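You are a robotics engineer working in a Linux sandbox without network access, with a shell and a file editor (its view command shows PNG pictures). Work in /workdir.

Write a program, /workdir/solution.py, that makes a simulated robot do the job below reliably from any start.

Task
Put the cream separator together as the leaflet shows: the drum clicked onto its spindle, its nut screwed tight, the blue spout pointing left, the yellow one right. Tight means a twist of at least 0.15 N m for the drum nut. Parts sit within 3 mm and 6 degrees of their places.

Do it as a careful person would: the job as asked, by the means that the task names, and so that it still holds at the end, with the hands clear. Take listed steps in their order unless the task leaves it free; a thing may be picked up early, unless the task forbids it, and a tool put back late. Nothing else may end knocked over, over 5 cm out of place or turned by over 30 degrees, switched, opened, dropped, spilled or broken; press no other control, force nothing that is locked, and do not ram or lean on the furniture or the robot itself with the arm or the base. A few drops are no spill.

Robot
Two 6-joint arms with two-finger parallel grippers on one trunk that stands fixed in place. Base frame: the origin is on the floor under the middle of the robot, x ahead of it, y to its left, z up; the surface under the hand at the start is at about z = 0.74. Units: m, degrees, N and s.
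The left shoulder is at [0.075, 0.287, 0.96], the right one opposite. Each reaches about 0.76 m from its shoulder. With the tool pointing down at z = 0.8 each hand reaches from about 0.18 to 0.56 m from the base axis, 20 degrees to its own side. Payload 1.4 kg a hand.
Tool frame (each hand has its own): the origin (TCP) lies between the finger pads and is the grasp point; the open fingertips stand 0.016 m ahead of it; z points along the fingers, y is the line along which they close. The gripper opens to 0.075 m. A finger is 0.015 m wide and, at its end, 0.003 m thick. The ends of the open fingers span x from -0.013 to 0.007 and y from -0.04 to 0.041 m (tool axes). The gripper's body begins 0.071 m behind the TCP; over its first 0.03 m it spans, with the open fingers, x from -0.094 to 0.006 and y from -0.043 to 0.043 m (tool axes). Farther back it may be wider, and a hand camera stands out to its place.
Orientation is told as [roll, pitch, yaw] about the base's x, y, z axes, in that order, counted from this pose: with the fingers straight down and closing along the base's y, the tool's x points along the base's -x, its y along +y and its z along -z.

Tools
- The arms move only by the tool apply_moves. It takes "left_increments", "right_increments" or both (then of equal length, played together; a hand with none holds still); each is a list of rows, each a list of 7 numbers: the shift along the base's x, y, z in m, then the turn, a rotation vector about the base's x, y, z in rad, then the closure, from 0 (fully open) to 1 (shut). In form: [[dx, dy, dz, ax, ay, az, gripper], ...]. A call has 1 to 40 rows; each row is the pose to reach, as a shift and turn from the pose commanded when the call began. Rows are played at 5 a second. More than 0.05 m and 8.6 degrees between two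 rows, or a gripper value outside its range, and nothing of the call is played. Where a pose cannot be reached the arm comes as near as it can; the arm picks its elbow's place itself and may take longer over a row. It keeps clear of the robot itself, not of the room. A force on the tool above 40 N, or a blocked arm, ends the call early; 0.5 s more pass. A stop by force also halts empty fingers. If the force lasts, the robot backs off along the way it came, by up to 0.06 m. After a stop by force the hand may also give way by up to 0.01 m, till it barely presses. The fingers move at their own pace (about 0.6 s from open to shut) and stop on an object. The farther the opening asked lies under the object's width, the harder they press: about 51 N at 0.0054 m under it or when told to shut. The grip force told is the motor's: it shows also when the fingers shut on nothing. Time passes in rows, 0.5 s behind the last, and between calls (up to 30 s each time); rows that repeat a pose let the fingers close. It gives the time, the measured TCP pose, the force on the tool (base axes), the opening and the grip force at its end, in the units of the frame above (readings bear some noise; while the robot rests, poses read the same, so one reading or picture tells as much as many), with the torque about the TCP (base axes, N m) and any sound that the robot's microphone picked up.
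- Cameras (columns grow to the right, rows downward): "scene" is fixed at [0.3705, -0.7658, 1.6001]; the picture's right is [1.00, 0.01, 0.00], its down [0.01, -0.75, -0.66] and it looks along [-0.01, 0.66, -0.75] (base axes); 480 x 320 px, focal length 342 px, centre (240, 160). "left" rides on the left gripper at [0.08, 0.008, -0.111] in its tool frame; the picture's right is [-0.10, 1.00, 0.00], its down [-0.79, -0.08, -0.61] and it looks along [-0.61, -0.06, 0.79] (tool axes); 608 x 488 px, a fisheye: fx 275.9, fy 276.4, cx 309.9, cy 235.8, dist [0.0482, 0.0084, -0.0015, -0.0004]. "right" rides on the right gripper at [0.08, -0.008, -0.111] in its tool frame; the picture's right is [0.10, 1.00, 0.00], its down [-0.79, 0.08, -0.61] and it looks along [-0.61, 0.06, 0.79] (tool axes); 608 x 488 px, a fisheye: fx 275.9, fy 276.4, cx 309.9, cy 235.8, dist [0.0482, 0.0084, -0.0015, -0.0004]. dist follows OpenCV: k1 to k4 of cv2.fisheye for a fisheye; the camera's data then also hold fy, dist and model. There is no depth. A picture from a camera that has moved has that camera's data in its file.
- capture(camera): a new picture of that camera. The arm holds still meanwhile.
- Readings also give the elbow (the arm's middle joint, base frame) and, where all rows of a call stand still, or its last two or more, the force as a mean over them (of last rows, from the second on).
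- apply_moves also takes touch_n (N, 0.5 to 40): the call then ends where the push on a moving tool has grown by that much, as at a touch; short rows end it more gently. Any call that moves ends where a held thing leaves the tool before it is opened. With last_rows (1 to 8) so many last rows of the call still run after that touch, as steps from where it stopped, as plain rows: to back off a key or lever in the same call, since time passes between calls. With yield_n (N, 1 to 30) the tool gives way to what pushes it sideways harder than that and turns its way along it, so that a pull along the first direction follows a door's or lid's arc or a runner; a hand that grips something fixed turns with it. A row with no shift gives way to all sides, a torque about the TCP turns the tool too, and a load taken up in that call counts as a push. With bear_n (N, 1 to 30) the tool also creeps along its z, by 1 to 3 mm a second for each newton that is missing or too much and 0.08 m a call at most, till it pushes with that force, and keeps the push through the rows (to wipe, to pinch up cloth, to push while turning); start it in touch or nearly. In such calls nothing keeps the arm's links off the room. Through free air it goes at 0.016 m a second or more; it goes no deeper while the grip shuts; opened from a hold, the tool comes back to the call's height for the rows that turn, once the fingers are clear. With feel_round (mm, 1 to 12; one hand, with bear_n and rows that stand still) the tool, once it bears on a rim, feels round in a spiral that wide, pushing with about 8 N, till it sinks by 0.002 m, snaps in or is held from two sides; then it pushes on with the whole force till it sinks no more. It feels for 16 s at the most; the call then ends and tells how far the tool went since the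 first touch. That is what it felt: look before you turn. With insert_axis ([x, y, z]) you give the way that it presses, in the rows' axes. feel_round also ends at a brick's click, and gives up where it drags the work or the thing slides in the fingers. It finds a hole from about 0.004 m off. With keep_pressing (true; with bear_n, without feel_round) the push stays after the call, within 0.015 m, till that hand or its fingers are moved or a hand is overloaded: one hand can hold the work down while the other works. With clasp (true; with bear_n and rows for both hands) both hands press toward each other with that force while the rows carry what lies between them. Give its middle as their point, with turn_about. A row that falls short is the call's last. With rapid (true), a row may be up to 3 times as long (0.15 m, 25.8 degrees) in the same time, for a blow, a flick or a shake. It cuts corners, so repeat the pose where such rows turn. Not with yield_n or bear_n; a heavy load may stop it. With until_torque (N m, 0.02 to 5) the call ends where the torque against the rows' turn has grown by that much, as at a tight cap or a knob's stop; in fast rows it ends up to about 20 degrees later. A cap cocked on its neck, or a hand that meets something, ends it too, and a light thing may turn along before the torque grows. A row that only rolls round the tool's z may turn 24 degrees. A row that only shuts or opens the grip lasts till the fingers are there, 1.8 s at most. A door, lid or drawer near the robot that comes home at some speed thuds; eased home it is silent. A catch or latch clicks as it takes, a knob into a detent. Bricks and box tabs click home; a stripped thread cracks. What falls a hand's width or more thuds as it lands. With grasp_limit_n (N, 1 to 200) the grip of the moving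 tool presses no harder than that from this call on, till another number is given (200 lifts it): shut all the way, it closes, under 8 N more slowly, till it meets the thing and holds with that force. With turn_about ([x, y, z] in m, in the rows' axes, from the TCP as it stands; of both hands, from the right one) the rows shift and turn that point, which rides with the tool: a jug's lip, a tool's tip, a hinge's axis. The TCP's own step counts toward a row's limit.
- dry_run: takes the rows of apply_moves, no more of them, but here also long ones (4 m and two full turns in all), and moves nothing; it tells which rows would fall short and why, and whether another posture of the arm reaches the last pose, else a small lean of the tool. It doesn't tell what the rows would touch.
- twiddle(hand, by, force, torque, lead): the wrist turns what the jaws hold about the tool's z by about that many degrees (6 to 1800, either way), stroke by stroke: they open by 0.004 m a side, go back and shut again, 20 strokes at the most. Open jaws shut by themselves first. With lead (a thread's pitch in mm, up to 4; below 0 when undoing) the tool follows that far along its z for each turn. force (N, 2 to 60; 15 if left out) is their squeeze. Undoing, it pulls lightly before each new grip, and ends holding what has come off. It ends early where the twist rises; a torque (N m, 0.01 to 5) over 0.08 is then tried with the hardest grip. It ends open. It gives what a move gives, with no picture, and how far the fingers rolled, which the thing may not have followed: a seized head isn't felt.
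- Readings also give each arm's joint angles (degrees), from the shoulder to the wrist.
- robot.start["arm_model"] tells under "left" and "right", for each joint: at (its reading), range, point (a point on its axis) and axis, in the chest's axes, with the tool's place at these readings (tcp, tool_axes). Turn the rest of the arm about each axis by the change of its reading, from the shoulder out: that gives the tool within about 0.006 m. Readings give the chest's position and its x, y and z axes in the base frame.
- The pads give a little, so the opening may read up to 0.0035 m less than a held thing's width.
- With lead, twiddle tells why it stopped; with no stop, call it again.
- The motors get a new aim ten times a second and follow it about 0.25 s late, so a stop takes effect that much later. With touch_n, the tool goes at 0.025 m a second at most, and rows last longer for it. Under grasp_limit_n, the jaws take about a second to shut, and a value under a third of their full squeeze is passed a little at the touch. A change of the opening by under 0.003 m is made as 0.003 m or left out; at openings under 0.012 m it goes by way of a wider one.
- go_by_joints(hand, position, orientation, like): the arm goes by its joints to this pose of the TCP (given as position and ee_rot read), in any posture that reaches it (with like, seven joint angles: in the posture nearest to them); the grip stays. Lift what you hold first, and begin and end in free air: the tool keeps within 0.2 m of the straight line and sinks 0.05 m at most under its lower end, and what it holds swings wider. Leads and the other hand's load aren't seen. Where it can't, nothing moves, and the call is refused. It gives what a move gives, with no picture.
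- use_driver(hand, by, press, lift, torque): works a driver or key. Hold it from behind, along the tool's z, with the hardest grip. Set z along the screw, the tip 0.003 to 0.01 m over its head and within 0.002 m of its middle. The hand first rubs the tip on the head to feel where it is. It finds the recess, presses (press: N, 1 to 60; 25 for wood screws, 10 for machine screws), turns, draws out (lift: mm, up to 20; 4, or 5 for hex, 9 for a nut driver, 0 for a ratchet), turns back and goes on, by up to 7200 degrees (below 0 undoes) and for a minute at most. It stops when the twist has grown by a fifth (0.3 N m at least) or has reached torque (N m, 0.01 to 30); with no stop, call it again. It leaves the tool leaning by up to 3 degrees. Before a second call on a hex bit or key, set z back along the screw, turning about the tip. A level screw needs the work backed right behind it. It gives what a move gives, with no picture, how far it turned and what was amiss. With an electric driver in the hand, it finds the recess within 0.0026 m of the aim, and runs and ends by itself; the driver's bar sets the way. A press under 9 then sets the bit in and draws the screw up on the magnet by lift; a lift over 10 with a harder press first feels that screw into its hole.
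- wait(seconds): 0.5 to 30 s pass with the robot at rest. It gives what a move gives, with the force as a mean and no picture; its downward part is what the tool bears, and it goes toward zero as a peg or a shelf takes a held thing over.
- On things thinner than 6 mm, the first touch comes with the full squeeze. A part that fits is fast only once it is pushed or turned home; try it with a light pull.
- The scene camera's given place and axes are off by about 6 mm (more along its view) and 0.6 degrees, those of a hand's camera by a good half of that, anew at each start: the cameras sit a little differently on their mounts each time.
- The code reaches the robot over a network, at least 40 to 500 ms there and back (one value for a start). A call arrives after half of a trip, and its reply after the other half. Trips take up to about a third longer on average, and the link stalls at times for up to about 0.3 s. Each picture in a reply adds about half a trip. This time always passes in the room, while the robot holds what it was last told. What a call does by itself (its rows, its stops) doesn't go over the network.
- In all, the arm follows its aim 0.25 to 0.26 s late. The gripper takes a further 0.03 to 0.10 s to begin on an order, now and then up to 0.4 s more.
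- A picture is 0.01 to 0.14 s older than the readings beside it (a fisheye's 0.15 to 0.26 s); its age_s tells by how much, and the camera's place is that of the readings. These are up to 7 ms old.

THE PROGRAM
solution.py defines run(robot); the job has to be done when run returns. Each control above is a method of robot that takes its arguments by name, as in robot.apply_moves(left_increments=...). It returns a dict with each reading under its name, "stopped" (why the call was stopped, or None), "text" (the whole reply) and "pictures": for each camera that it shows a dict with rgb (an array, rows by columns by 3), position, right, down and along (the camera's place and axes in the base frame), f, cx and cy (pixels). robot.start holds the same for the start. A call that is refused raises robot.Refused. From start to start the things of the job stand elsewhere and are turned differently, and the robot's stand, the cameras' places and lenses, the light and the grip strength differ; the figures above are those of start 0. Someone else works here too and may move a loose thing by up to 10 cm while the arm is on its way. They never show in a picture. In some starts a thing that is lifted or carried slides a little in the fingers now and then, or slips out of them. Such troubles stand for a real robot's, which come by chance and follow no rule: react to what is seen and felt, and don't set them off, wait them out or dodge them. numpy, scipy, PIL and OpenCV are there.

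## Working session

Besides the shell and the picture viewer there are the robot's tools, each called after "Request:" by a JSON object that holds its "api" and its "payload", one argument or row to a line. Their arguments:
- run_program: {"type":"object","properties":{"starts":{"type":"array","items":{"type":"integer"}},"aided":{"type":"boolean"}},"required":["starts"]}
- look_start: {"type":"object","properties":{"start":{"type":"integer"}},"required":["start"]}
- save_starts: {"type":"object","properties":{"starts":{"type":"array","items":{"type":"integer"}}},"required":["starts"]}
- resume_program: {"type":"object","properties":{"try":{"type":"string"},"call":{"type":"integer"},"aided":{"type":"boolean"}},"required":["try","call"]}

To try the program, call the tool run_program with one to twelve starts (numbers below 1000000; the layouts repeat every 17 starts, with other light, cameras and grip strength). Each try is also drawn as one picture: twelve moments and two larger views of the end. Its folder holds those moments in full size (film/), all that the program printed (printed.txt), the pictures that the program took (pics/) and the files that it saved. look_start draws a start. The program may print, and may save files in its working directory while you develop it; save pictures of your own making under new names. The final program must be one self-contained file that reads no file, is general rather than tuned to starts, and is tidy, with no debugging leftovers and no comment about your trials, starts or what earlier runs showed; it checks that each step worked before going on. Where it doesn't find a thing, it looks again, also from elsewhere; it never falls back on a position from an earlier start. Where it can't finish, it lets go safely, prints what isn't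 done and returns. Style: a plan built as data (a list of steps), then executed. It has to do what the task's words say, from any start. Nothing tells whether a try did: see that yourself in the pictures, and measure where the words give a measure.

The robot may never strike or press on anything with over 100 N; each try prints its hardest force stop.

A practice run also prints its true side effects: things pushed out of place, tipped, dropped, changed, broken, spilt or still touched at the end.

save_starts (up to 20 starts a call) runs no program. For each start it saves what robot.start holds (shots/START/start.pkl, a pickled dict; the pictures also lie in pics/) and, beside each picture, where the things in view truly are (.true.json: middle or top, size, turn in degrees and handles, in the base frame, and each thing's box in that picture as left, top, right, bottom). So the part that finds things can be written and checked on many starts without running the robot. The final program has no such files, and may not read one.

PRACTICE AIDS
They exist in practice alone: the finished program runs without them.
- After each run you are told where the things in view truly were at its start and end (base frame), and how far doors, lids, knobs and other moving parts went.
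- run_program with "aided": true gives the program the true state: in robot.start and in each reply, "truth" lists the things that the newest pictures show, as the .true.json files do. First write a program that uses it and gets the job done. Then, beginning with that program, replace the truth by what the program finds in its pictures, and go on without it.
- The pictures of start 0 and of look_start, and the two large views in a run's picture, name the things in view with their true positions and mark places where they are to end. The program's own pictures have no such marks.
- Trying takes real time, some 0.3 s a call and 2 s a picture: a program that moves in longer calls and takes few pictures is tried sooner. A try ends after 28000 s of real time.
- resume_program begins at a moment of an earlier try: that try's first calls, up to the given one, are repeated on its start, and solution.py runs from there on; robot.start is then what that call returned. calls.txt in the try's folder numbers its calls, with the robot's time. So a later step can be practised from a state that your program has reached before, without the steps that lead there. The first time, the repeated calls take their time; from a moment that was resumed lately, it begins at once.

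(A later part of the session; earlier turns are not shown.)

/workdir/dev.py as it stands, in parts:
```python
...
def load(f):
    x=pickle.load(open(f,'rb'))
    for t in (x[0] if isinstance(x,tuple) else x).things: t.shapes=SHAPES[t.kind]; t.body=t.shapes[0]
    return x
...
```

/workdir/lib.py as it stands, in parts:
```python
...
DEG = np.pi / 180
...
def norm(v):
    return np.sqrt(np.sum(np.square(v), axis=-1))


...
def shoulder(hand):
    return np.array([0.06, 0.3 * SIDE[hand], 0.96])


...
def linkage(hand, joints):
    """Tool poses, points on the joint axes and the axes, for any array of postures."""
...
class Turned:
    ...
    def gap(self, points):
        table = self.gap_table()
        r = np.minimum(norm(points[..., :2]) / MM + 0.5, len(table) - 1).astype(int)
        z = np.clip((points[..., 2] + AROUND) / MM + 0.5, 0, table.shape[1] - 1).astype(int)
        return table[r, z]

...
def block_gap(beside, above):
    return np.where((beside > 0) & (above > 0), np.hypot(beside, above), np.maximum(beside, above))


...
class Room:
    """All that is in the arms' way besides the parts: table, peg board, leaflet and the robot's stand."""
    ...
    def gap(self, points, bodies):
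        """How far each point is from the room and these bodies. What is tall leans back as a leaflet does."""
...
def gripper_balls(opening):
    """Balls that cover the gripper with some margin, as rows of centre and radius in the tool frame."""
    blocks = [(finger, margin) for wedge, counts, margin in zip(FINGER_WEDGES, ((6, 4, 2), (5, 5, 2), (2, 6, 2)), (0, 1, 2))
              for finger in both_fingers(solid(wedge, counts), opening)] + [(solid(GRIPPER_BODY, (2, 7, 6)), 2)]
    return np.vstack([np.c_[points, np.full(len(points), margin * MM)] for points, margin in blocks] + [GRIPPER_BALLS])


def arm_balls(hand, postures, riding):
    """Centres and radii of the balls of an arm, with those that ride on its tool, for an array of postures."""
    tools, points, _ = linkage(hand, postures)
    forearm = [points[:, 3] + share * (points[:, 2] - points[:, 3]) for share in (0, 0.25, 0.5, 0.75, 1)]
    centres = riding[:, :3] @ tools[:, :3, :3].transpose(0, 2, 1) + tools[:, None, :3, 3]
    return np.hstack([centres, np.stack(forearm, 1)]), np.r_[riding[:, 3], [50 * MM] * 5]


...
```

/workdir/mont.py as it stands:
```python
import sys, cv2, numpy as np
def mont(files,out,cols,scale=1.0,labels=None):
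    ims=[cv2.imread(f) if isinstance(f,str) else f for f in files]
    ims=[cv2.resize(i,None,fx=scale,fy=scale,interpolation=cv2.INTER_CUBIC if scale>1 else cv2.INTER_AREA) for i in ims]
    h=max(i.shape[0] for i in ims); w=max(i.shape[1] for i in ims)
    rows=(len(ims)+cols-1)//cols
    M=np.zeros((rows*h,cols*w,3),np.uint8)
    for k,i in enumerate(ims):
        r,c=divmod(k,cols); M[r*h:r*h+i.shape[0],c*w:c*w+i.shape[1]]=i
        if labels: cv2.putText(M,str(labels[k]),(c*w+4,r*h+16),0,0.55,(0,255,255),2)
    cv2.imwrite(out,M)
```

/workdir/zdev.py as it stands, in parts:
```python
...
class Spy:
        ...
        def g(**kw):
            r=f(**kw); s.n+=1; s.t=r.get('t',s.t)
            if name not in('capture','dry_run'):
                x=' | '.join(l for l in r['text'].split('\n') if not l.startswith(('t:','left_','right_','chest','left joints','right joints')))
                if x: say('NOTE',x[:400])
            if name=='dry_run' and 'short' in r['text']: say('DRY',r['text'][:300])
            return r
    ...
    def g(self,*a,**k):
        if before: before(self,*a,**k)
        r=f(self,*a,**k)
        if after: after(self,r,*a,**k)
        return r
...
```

Request:
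{"api": "run_program", "payload": {
  "starts": [6]
}}

```text
start 6: the program ran to its end; ended at 254 s after 703 calls; force stops 0; side effects: none; picture: runs/031_start6/film.png
truly, at the start (base frame, m): cone disc middle [0.328, -0.198, 0.771], turned -100.0 degrees; cone disc middle [0.313, -0.285, 0.771], turned -100.0 degrees; cone disc middle [0.297, -0.371, 0.771], turned -100.0 degrees; cone disc middle [0.414, -0.213, 0.771], turned -100.0 degrees; cone disc middle [0.399, -0.3, 0.771], turned -100.0 degrees; cone disc middle [0.384, -0.387, 0.771], turned -100.0 degrees; top disc middle [0.501, -0.229, 0.777], turned -100.0 degrees; drum hood middle [0.266, 0.139, 0.769], turned -64.0 degrees; skim spout middle [0.283, 0.427, 0.765], turned 80.0 degrees; cream spout middle [0.464, 0.209, 0.765], turned 105.0 degrees; float chamber middle [0.566, 0.42, 0.758], turned -70.0 degrees; milk float middle [0.304, 0.041, 0.748], turned 17.0 degrees; milk tank middle [0.662, 0.092, 0.79], turned -86.0 degrees; tank stopper middle [0.471, -0.402, 0.813], turned -100.0 degrees; drum bottom middle [0.321, -0.077, 0.784], turned -71.0 degrees; drum nut middle [0.527, 0.053, 0.746], turned -11.0 degrees
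truly, at the end (base frame, m): cone disc middle [0.328, -0.198, 0.771], turned -100.0 degrees; cone disc middle [0.313, -0.285, 0.771], turned -100.0 degrees; cone disc middle [0.297, -0.371, 0.771], turned -100.0 degrees; cone disc middle [0.414, -0.213, 0.771], turned -100.0 degrees; cone disc middle [0.399, -0.3, 0.771], turned -100.0 degrees; cone disc middle [0.384, -0.387, 0.771], turned -100.0 degrees; top disc middle [0.501, -0.229, 0.777], turned -100.0 degrees; drum hood middle [0.266, 0.139, 0.769], turned -64.0 degrees; skim spout middle [0.283, 0.427, 0.765], turned 80.0 degrees; cream spout middle [0.464, 0.209, 0.765], turned 105.0 degrees; float chamber middle [0.566, 0.42, 0.758], turned -70.0 degrees; milk float middle [0.304, 0.041, 0.748], turned 17.0 degrees; milk tank middle [0.662, 0.092, 0.79], turned -86.0 degrees; tank stopper middle [0.471, -0.402, 0.813], turned -100.0 degrees; drum bottom middle [0.321, -0.077, 0.784], turned -71.0 degrees; drum nut middle [0.527, 0.053, 0.746], turned -11.0 degrees
```

```bash
cd /workdir; python3 - <<'EOF'
import pickle,re,collections
d=pickle.load(open('runs/031_start6/dry.pkl','rb'))
print(collections.Counter(re.sub(r'[\d.]+','#',t)[:200] for p,t in d).most_common(12))
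print([t for p,t in d if 'short' in t][:3])
EOF
```

```text
[('every row is in reach', 637), ("left hand would fall short: row # (row #: the arm would meet the robot's body; short by # m and # degrees; no clear posture reaches the last pose from here; it does with the tool turned by [-#, #, -#]", 10), ("left hand would fall short: row #, #, #, # (row #: the arm would meet the robot's body; short by # m and # degrees; no clear posture reaches the last pose from here)", 7), ("left hand would fall short: row #, # (row #: the arm would meet the robot's body; short by # m and # degrees; no clear posture reaches the last pose from here; it does with the tool turned by [-#, #, ", 6), ("left hand would fall short: row #, #, #, # (row #: the arm would meet the robot's body; short by # m and # degrees; no clear posture reaches the last pose from here; it does with the tool turned by [-", 5), ("left hand would fall short: row #, #, # (row #: the arm would meet the robot's body; short by # m and # degrees; no clear posture reaches the last pose from here)", 4), ("left hand would fall short: row #, #, #, #, #, #, # (row #: the arm would meet the robot's body; short by # m and # degrees; no clear posture reaches the last pose from here)", 3), ("left hand would fall short: row #, #, # (row #: the arm would meet the robot's body; short by # m and # degrees; no clear posture reaches the last pose from here; it does with the tool turned by [#, #", 3), ("left hand would fall short: row #, #, #, # (row #: the arm would meet the robot's body; short by # m and # degrees; no clear posture reaches the last pose from here; it does with the tool turned by [#", 2), ("left hand would fall short: row #, # (row #: the arm would meet the robot's body; short by # m and # degrees; no clear posture reaches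 the last pose from here; it does with the tool turned by [#, #, #", 2), ("left hand would fall short: row # (row #: the arm would meet the robot's body; short by # m and # degrees; no clear posture reaches the last pose from here; it does with the tool turned by [-#, #, #] ", 2), ("left hand would fall short: row # (row #: the arm would meet the robot's body; short by # m and # degrees; no clear posture reaches the last pose from here; it does with the tool turned by [-#, -#, -#", 2)]
["left hand would fall short: row 17, 18, 19, 20 (row 17: the arm would meet the robot's body; short by 0.003 m and 2.0 degrees; no clear posture reaches the last pose from here; it does with the tool turned by [0.0, 11.0, -10.0] degrees about the base axes)", "left hand would fall short: row 17, 18, 19, 20 (row 17: the arm would meet the robot's body; short by 0.005 m and 2.0 degrees; another posture of the arm reaches the last pose)", "left hand would fall short: row 17, 18, 19, 20 (row 17: the arm would meet the robot's body; short by 0.013 m and 6.0 degrees; no clear posture reaches the last pose from here; it does with the tool turned by [-16.0, 26.0, -1.0] degrees about the base axes)"]
```

```bash
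cd /workdir; cat > t19.py <<'EOF'
from dev import *
import re
d=pickle.load(open('runs/031_start6/dry.pkl','rb'))
good=[];bad=[]
for p,t in d:
    m=re.search(r'\(row (\d+): the arm would meet',t)
    if m: k=int(m[1])-1; bad.append(p[k]); good+=list(p[:k])
    elif 'every' in t: good+=list(p[10:])
good=np.array(good); bad=np.array(bad); print(len(good),len(bad))
room=Room()
def feats(Q):
    T,pts,_=linkage('left',Q)
    cam=(T@np.array([0.089,0,-0.123,1]))[:,:3]; return T,pts,cam
T,pts,cam=feats(bad)
r=gripper_balls(0.075)
c,rad=arm_balls('left',bad,r); g=room.gap(c.reshape(-1,3),[]).reshape(c.shape[:2])-rad
for i in np.argsort(cam[:,1]): print(bad[i]/DEG//1,'cam',cam[i]*1000//1,'wrist',pts[i,4]*1000//1,'tcp',T[i,:3,3]*1000//1,f'{g[i].min()*1000:.0f}',g[i].argmin()-len(r))
q=np.array([52.8,23.6,143.9,-25.5,103.8,16.3])*DEG; T,pts,cam=feats(q[None]); print(cam,pts[0],T[0,:3,3])
EOF
python3 t19.py
```

```text
7435 63
[ 62.  28. 109.  35. 123.  77.] cam [145. -48. 867.] wrist [227. -22. 976.] tcp [280.  -5. 814.] -20 -5
[ 68.  24. 115.  -3. 131.  35.] cam [165. -45. 861.] wrist [201. -56. 995.] tcp [311. -85. 867.] 0 -5
[ 67.  28. 119. -13. 127.  32.] cam [168. -37. 828.] wrist [206. -51. 962.] tcp [311. -88. 831.] 3 -5
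[ 66.  27. 109.  14. 121.  40.] cam [145. -31. 868.] wrist [211. -58. 988.] tcp [286. -75. 833.] -20 -5
[ 68.  35. 103.  17. 102.  27.] cam [128. -20. 863.] wrist [208. -82. 959.] tcp [ 232. -104.  791.] -36 -5
[ 70.  30. 112.  25. 107.  53.] cam [ 77. -15. 866.] wrist [182. -43. 954.] tcp [201. -46. 783.] -33 -5
[ 71.  33. 101.  28. 100.  32.] cam [102. -15. 895.] wrist [189. -82. 980.] tcp [201. -92. 809.] -5 -5
[ 61.  24. 117.  40. 120.  84.] cam [126. -14. 864.] wrist [215.  15. 968.] tcp [251.  48. 803.] -35 -5
[ 66.  34. 104.  12.  94.  13.] cam [159.  -2. 864.] wrist [221. -76. 965.] tcp [ 240. -112.  798.] -5 -5
[ 70.  22. 119.  13. 114.  41.] cam [ 96.   2. 869.] wrist [174. -33. 979.] tcp [227. -56. 817.] -31 -5
[ 75.  17. 120.   2. 102.  15.] cam [108.  14. 893.] wrist [ 149.  -44. 1014.] tcp [ 192. -108.  860.] -6 -5
[ 62.  28. 114.   0.  58. -27.] cam [238.  19. 846.] wrist [239. -43. 971.] tcp [ 204. -127.  825.] 19 -136
[ 51.  10. 135.  41. 118. 107.] cam [153.  33. 870.] wrist [210. 109. 974.] tcp [236. 144. 808.] -11 -5
[ 55.  17. 126.  14. 118.  50.] cam [154.  36. 867.] wrist [240.  37. 979.] tcp [297.  38. 817.] -10 -5
[ 67.  26. 110.  15.  81. -17.] cam [200.  39. 892.] wrist [208. -55. 995.] tcp [211. -98. 829.] 10 -136
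[ 64.  34. 100.  32.  70. -44.] cam [261.  42. 880.] wrist [231. -61. 970.] tcp [207. -75. 800.] 11 -198
[ 56.  19. 123.  17. 122.  46.] cam [161.  42. 863.] wrist [241.  26. 976.] tcp [305.  41. 817.] -4 -5
[ 70.   4. 142. -14. 129.  28.] cam [124.  55. 864.] wrist [ 154.   38. 1000.] tcp [263.  -5. 875.] -35 -5
[ 66.  24. 108.  35.  93.  19.] cam [121.  55. 932.] wrist [ 205.  -34. 1001.] tcp [197. -27. 829.] 9 -206
[ 65.  35. 101.  31.  84. -21.] cam [216.  56. 892.] wrist [223. -64. 963.] tcp [221. -57. 791.] 21 -136
[ 63.  30. 127. -15.  84.  -5.] cam [185.  63. 808.] wrist [215. -11. 923.] tcp [233. -74. 764.] 7 -284
[ 52.  21. 126.   5. 106.  31.] cam [172.  64. 860.] wrist [261.  38. 965.] tcp [305.  21. 800.] 8 -5
[ 60.  31. 113.  14.  66. -40.] cam [259.  68. 842.] wrist [242. -24. 946.] tcp [216. -65. 781.] 17 -126
[ 62.  22. 117.  15.  74. -19.] cam [205.  80. 888.] wrist [221. -16. 989.] tcp [208. -57. 822.] 12 -136
[ 59.   9. 144. -26. 107.  13.] cam [169.  81. 849.] wrist [203.  55. 982.] tcp [289. -12. 849.] 4 -5
[ 65.  28. 107.  44.  93. -48.] cam [263.  97. 947.] wrist [209. -26. 985.] tcp [235.  19. 821.] 1 -126
[ 48.  11. 138.   7. 108.  37.] cam [145. 106. 863.] wrist [241.  93. 965.] tcp [281.  88. 798.] -19 -5
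[ 67.  23. 107.  58.  98. -30.] cam [ 207.  126. 1000.] wrist [ 187.  -12. 1013.] tcp [205.  65. 861.] 13 -208
[ 61.  20. 109.  59.  95.  -8.] cam [ 170.  144. 1003.] wrist [ 216.   14. 1022.] tcp [201.  85. 867.] 23 -236
[ 59.  15. 121.  35.  88.  -8.] cam [168. 146. 941.] wrist [ 217.   30. 1002.] tcp [207.  49. 831.] 14 -206
[ 54.  22. 119.  45.  89.   7.] cam [146. 148. 948.] wrist [238.  46. 975.] tcp [197.  94. 815.] 13 -136
[ 58.  30. 115.  40.  94. -21.] cam [207. 152. 918.] wrist [230.  16. 943.] tcp [222.  82. 784.] 23 -124
[ 54.  20. 123.  35.  89.  -3.] cam [165. 163. 927.] wrist [237.  51. 971.] tcp [213.  87. 804.] 20 -136
[ 62.   4. 139.  37. 101. -81.] cam [278. 176. 972.] wrist [167.  93. 988.] tcp [230. 136. 834.] -4 -126
[ 57.   8. 131.  26.  79. -38.] cam [223. 178. 918.] wrist [212.  64. 998.] tcp [211.  57. 826.] 16 -136
[ 58.  21. 119.  48.  96. -27.] cam [208. 179. 964.] wrist [216.  40. 979.] tcp [214. 117. 825.] 16 -134
[ 53.  17. 123.  43.  91. -10.] cam [173. 185. 954.] wrist [233.  63. 986.] tcp [210. 116. 824.] 17 -136
[ 55.   7. 127.  40.  87.  -9.] cam [161. 187. 961.] wrist [ 219.   72. 1016.] tcp [202.  96. 846.] 18 -216
[ 56.  18. 128.  31.  87. -33.] cam [217. 189. 914.] wrist [222.  59. 964.] tcp [219.  94. 796.] 20 -136
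[ 51.  15. 130.  35.  90.  -8.] cam [163. 201. 931.] wrist [232.  86. 970.] tcp [208. 128. 805.] 15 -136
[ 46.  10. 135.  33.  89.  -5.] cam [154. 215. 930.] wrist [237. 112. 976.] tcp [211. 144. 809.] 21 -136
[ 46.   0. 150.  -1.  75. -25.] cam [192. 220. 866.] wrist [215. 133. 973.] tcp [229.  84. 809.] 21 -124
[ 40.  10. 134.  44.  92.  -9.] cam [155. 244. 961.] wrist [245. 139. 981.] tcp [201. 196. 825.] 15 -5
[ 43.  -9. 142.  38.  89.  -4.] cam [125. 247. 959.] wrist [ 211.  155. 1022.] tcp [197. 169. 851.] -11 -5
[  8. -34. 144.  41.  97.  17.] cam [124. 256. 980.] wrist [ 217.  277. 1082.] tcp [259. 279. 915.] -17 -5
[ -4. -44. 148.  43. 107.  27.] cam [120. 257. 970.] wrist [ 189.  307. 1082.] tcp [237. 340. 920.] -21 -5
[ 21.  -7. 140.  48.  89.   3.] cam [122. 267. 984.] wrist [ 250.  226. 1022.] tcp [202. 242. 857.] -25 -5
[  8. -38. 138.  57.  92.  11.] cam [  89.  270. 1023.] wrist [ 196.  278. 1113.] tcp [217. 274. 942.] -16 -5
[  3. -31. 138.  51.  89.   8.] cam [ 111.  276. 1012.] wrist [ 222.  289. 1097.] tcp [236. 279. 925.] -28 -5
[ 22.  15. 138.  45.  92.  -6.] cam [148. 280. 956.] wrist [271. 214. 953.] tcp [186. 259. 810.] -5 -5
[ 39.  11. 145.  23.  93. -67.] cam [268. 289. 906.] wrist [230. 159. 942.] tcp [246. 210. 778.] 22 -114
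[-30. -46. 152.  40. 114.  33.] cam [142. 291. 950.] wrist [ 167.  361. 1068.] tcp [192. 429. 912.] -12 -5
[  6.  -3. 149.  30.  89.  -7.] cam [126. 306. 928.] wrist [254. 276. 978.] tcp [219. 284. 809.] -28 -5
[  2. -46. 143.  42.  67. -15.] cam [123. 310. 988.] wrist [ 190.  293. 1110.] tcp [252. 235. 960.] -31 -5
[-17. -23. 141.  47.  89.   2.] cam [118. 311. 991.] wrist [ 231.  349. 1064.] tcp [228. 345. 892.] -36 -5
[  5. -44. 138.  63.  83.  -8.] cam [  69.  312. 1031.] wrist [ 174.  289. 1121.] tcp [192. 274. 950.] -8 -5
[  3. -20. 147.  35.  87.  -9.] cam [132. 313. 954.] wrist [ 243.  288. 1035.] tcp [251. 287. 864.] -21 -5
[-32. -33. 145.  38.  95.  11.] cam [129. 315. 973.] wrist [ 197.  382. 1075.] tcp [228. 409. 908.] -24 -5
[-38.  11. 133.  51.  86.  11.] cam [160. 342. 979.] wrist [251. 448. 981.] tcp [191. 379. 835.] 14 -5
[-40.   4. 150.   5.  91.   3.] cam [151. 367. 870.] wrist [232. 444. 956.] tcp [242. 454. 784.] -13 -5
[-56.  15. 144.   0.  96.  19.] cam [179. 403. 847.] wrist [206. 509. 934.] tcp [211. 524. 763.] 6 -100
[-52.  -1. 150. -10.  87.  -3.] cam [157. 429. 866.] wrist [208. 485. 984.] tcp [256. 537. 827.] -7 -5
[-55.  -6. 150.  27.  67. -71.] cam [ 73. 489. 889.] wrist [172. 457. 982.] tcp [198. 449. 813.] -11 -5
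[[0.17 0.11 0.8 ]] [[0.06 0.3  0.96]
 [0.07 0.28 0.96]
 [0.14 0.2  1.2 ]
 [0.2  0.11 0.98]
 [0.23 0.07 0.92]
 [0.23 0.07 0.92]] [0.29 0.04 0.76]
```

```bash
cd /workdir; cat >> t19.py <<'EOF'
def gap(Q,front,top,col):
    c,rad=arm_balls('left',Q,r); P=c.reshape(-1,3)
    g=block_gap(P[:,0]-front,P[:,2]-top)
    g=np.minimum(g,block_gap(norm(P[:,:2]-shoulder('left')[:2])-col,P[:,2]-1.01))
    return (g.reshape(c.shape[:2])-rad).min(1)
for front in (0.135,0.15,0.158):
  for top in (0.87,0.89,0.92):
    for col in (0.065,0.08):
        print(front,top,col,(gap(bad,front,top,col)>0).sum(),(gap(good,front,top,col)<0).sum())
EOF
python3 t19.py | tail -18
```

```text
0.135 0.87 0.065 31 159
0.135 0.87 0.08 30 233
0.135 0.89 0.065 30 237
0.135 0.89 0.08 29 308
0.135 0.92 0.065 27 394
0.135 0.92 0.08 26 454
0.15 0.87 0.065 22 203
0.15 0.87 0.08 21 276
0.15 0.89 0.065 13 331
0.15 0.89 0.08 13 397
0.15 0.92 0.065 9 574
0.15 0.92 0.08 9 631
0.158 0.87 0.065 2 237
0.158 0.87 0.08 2 308
0.158 0.89 0.065 1 395
0.158 0.89 0.08 1 459
0.158 0.92 0.065 1 691
0.158 0.92 0.08 1 745
```

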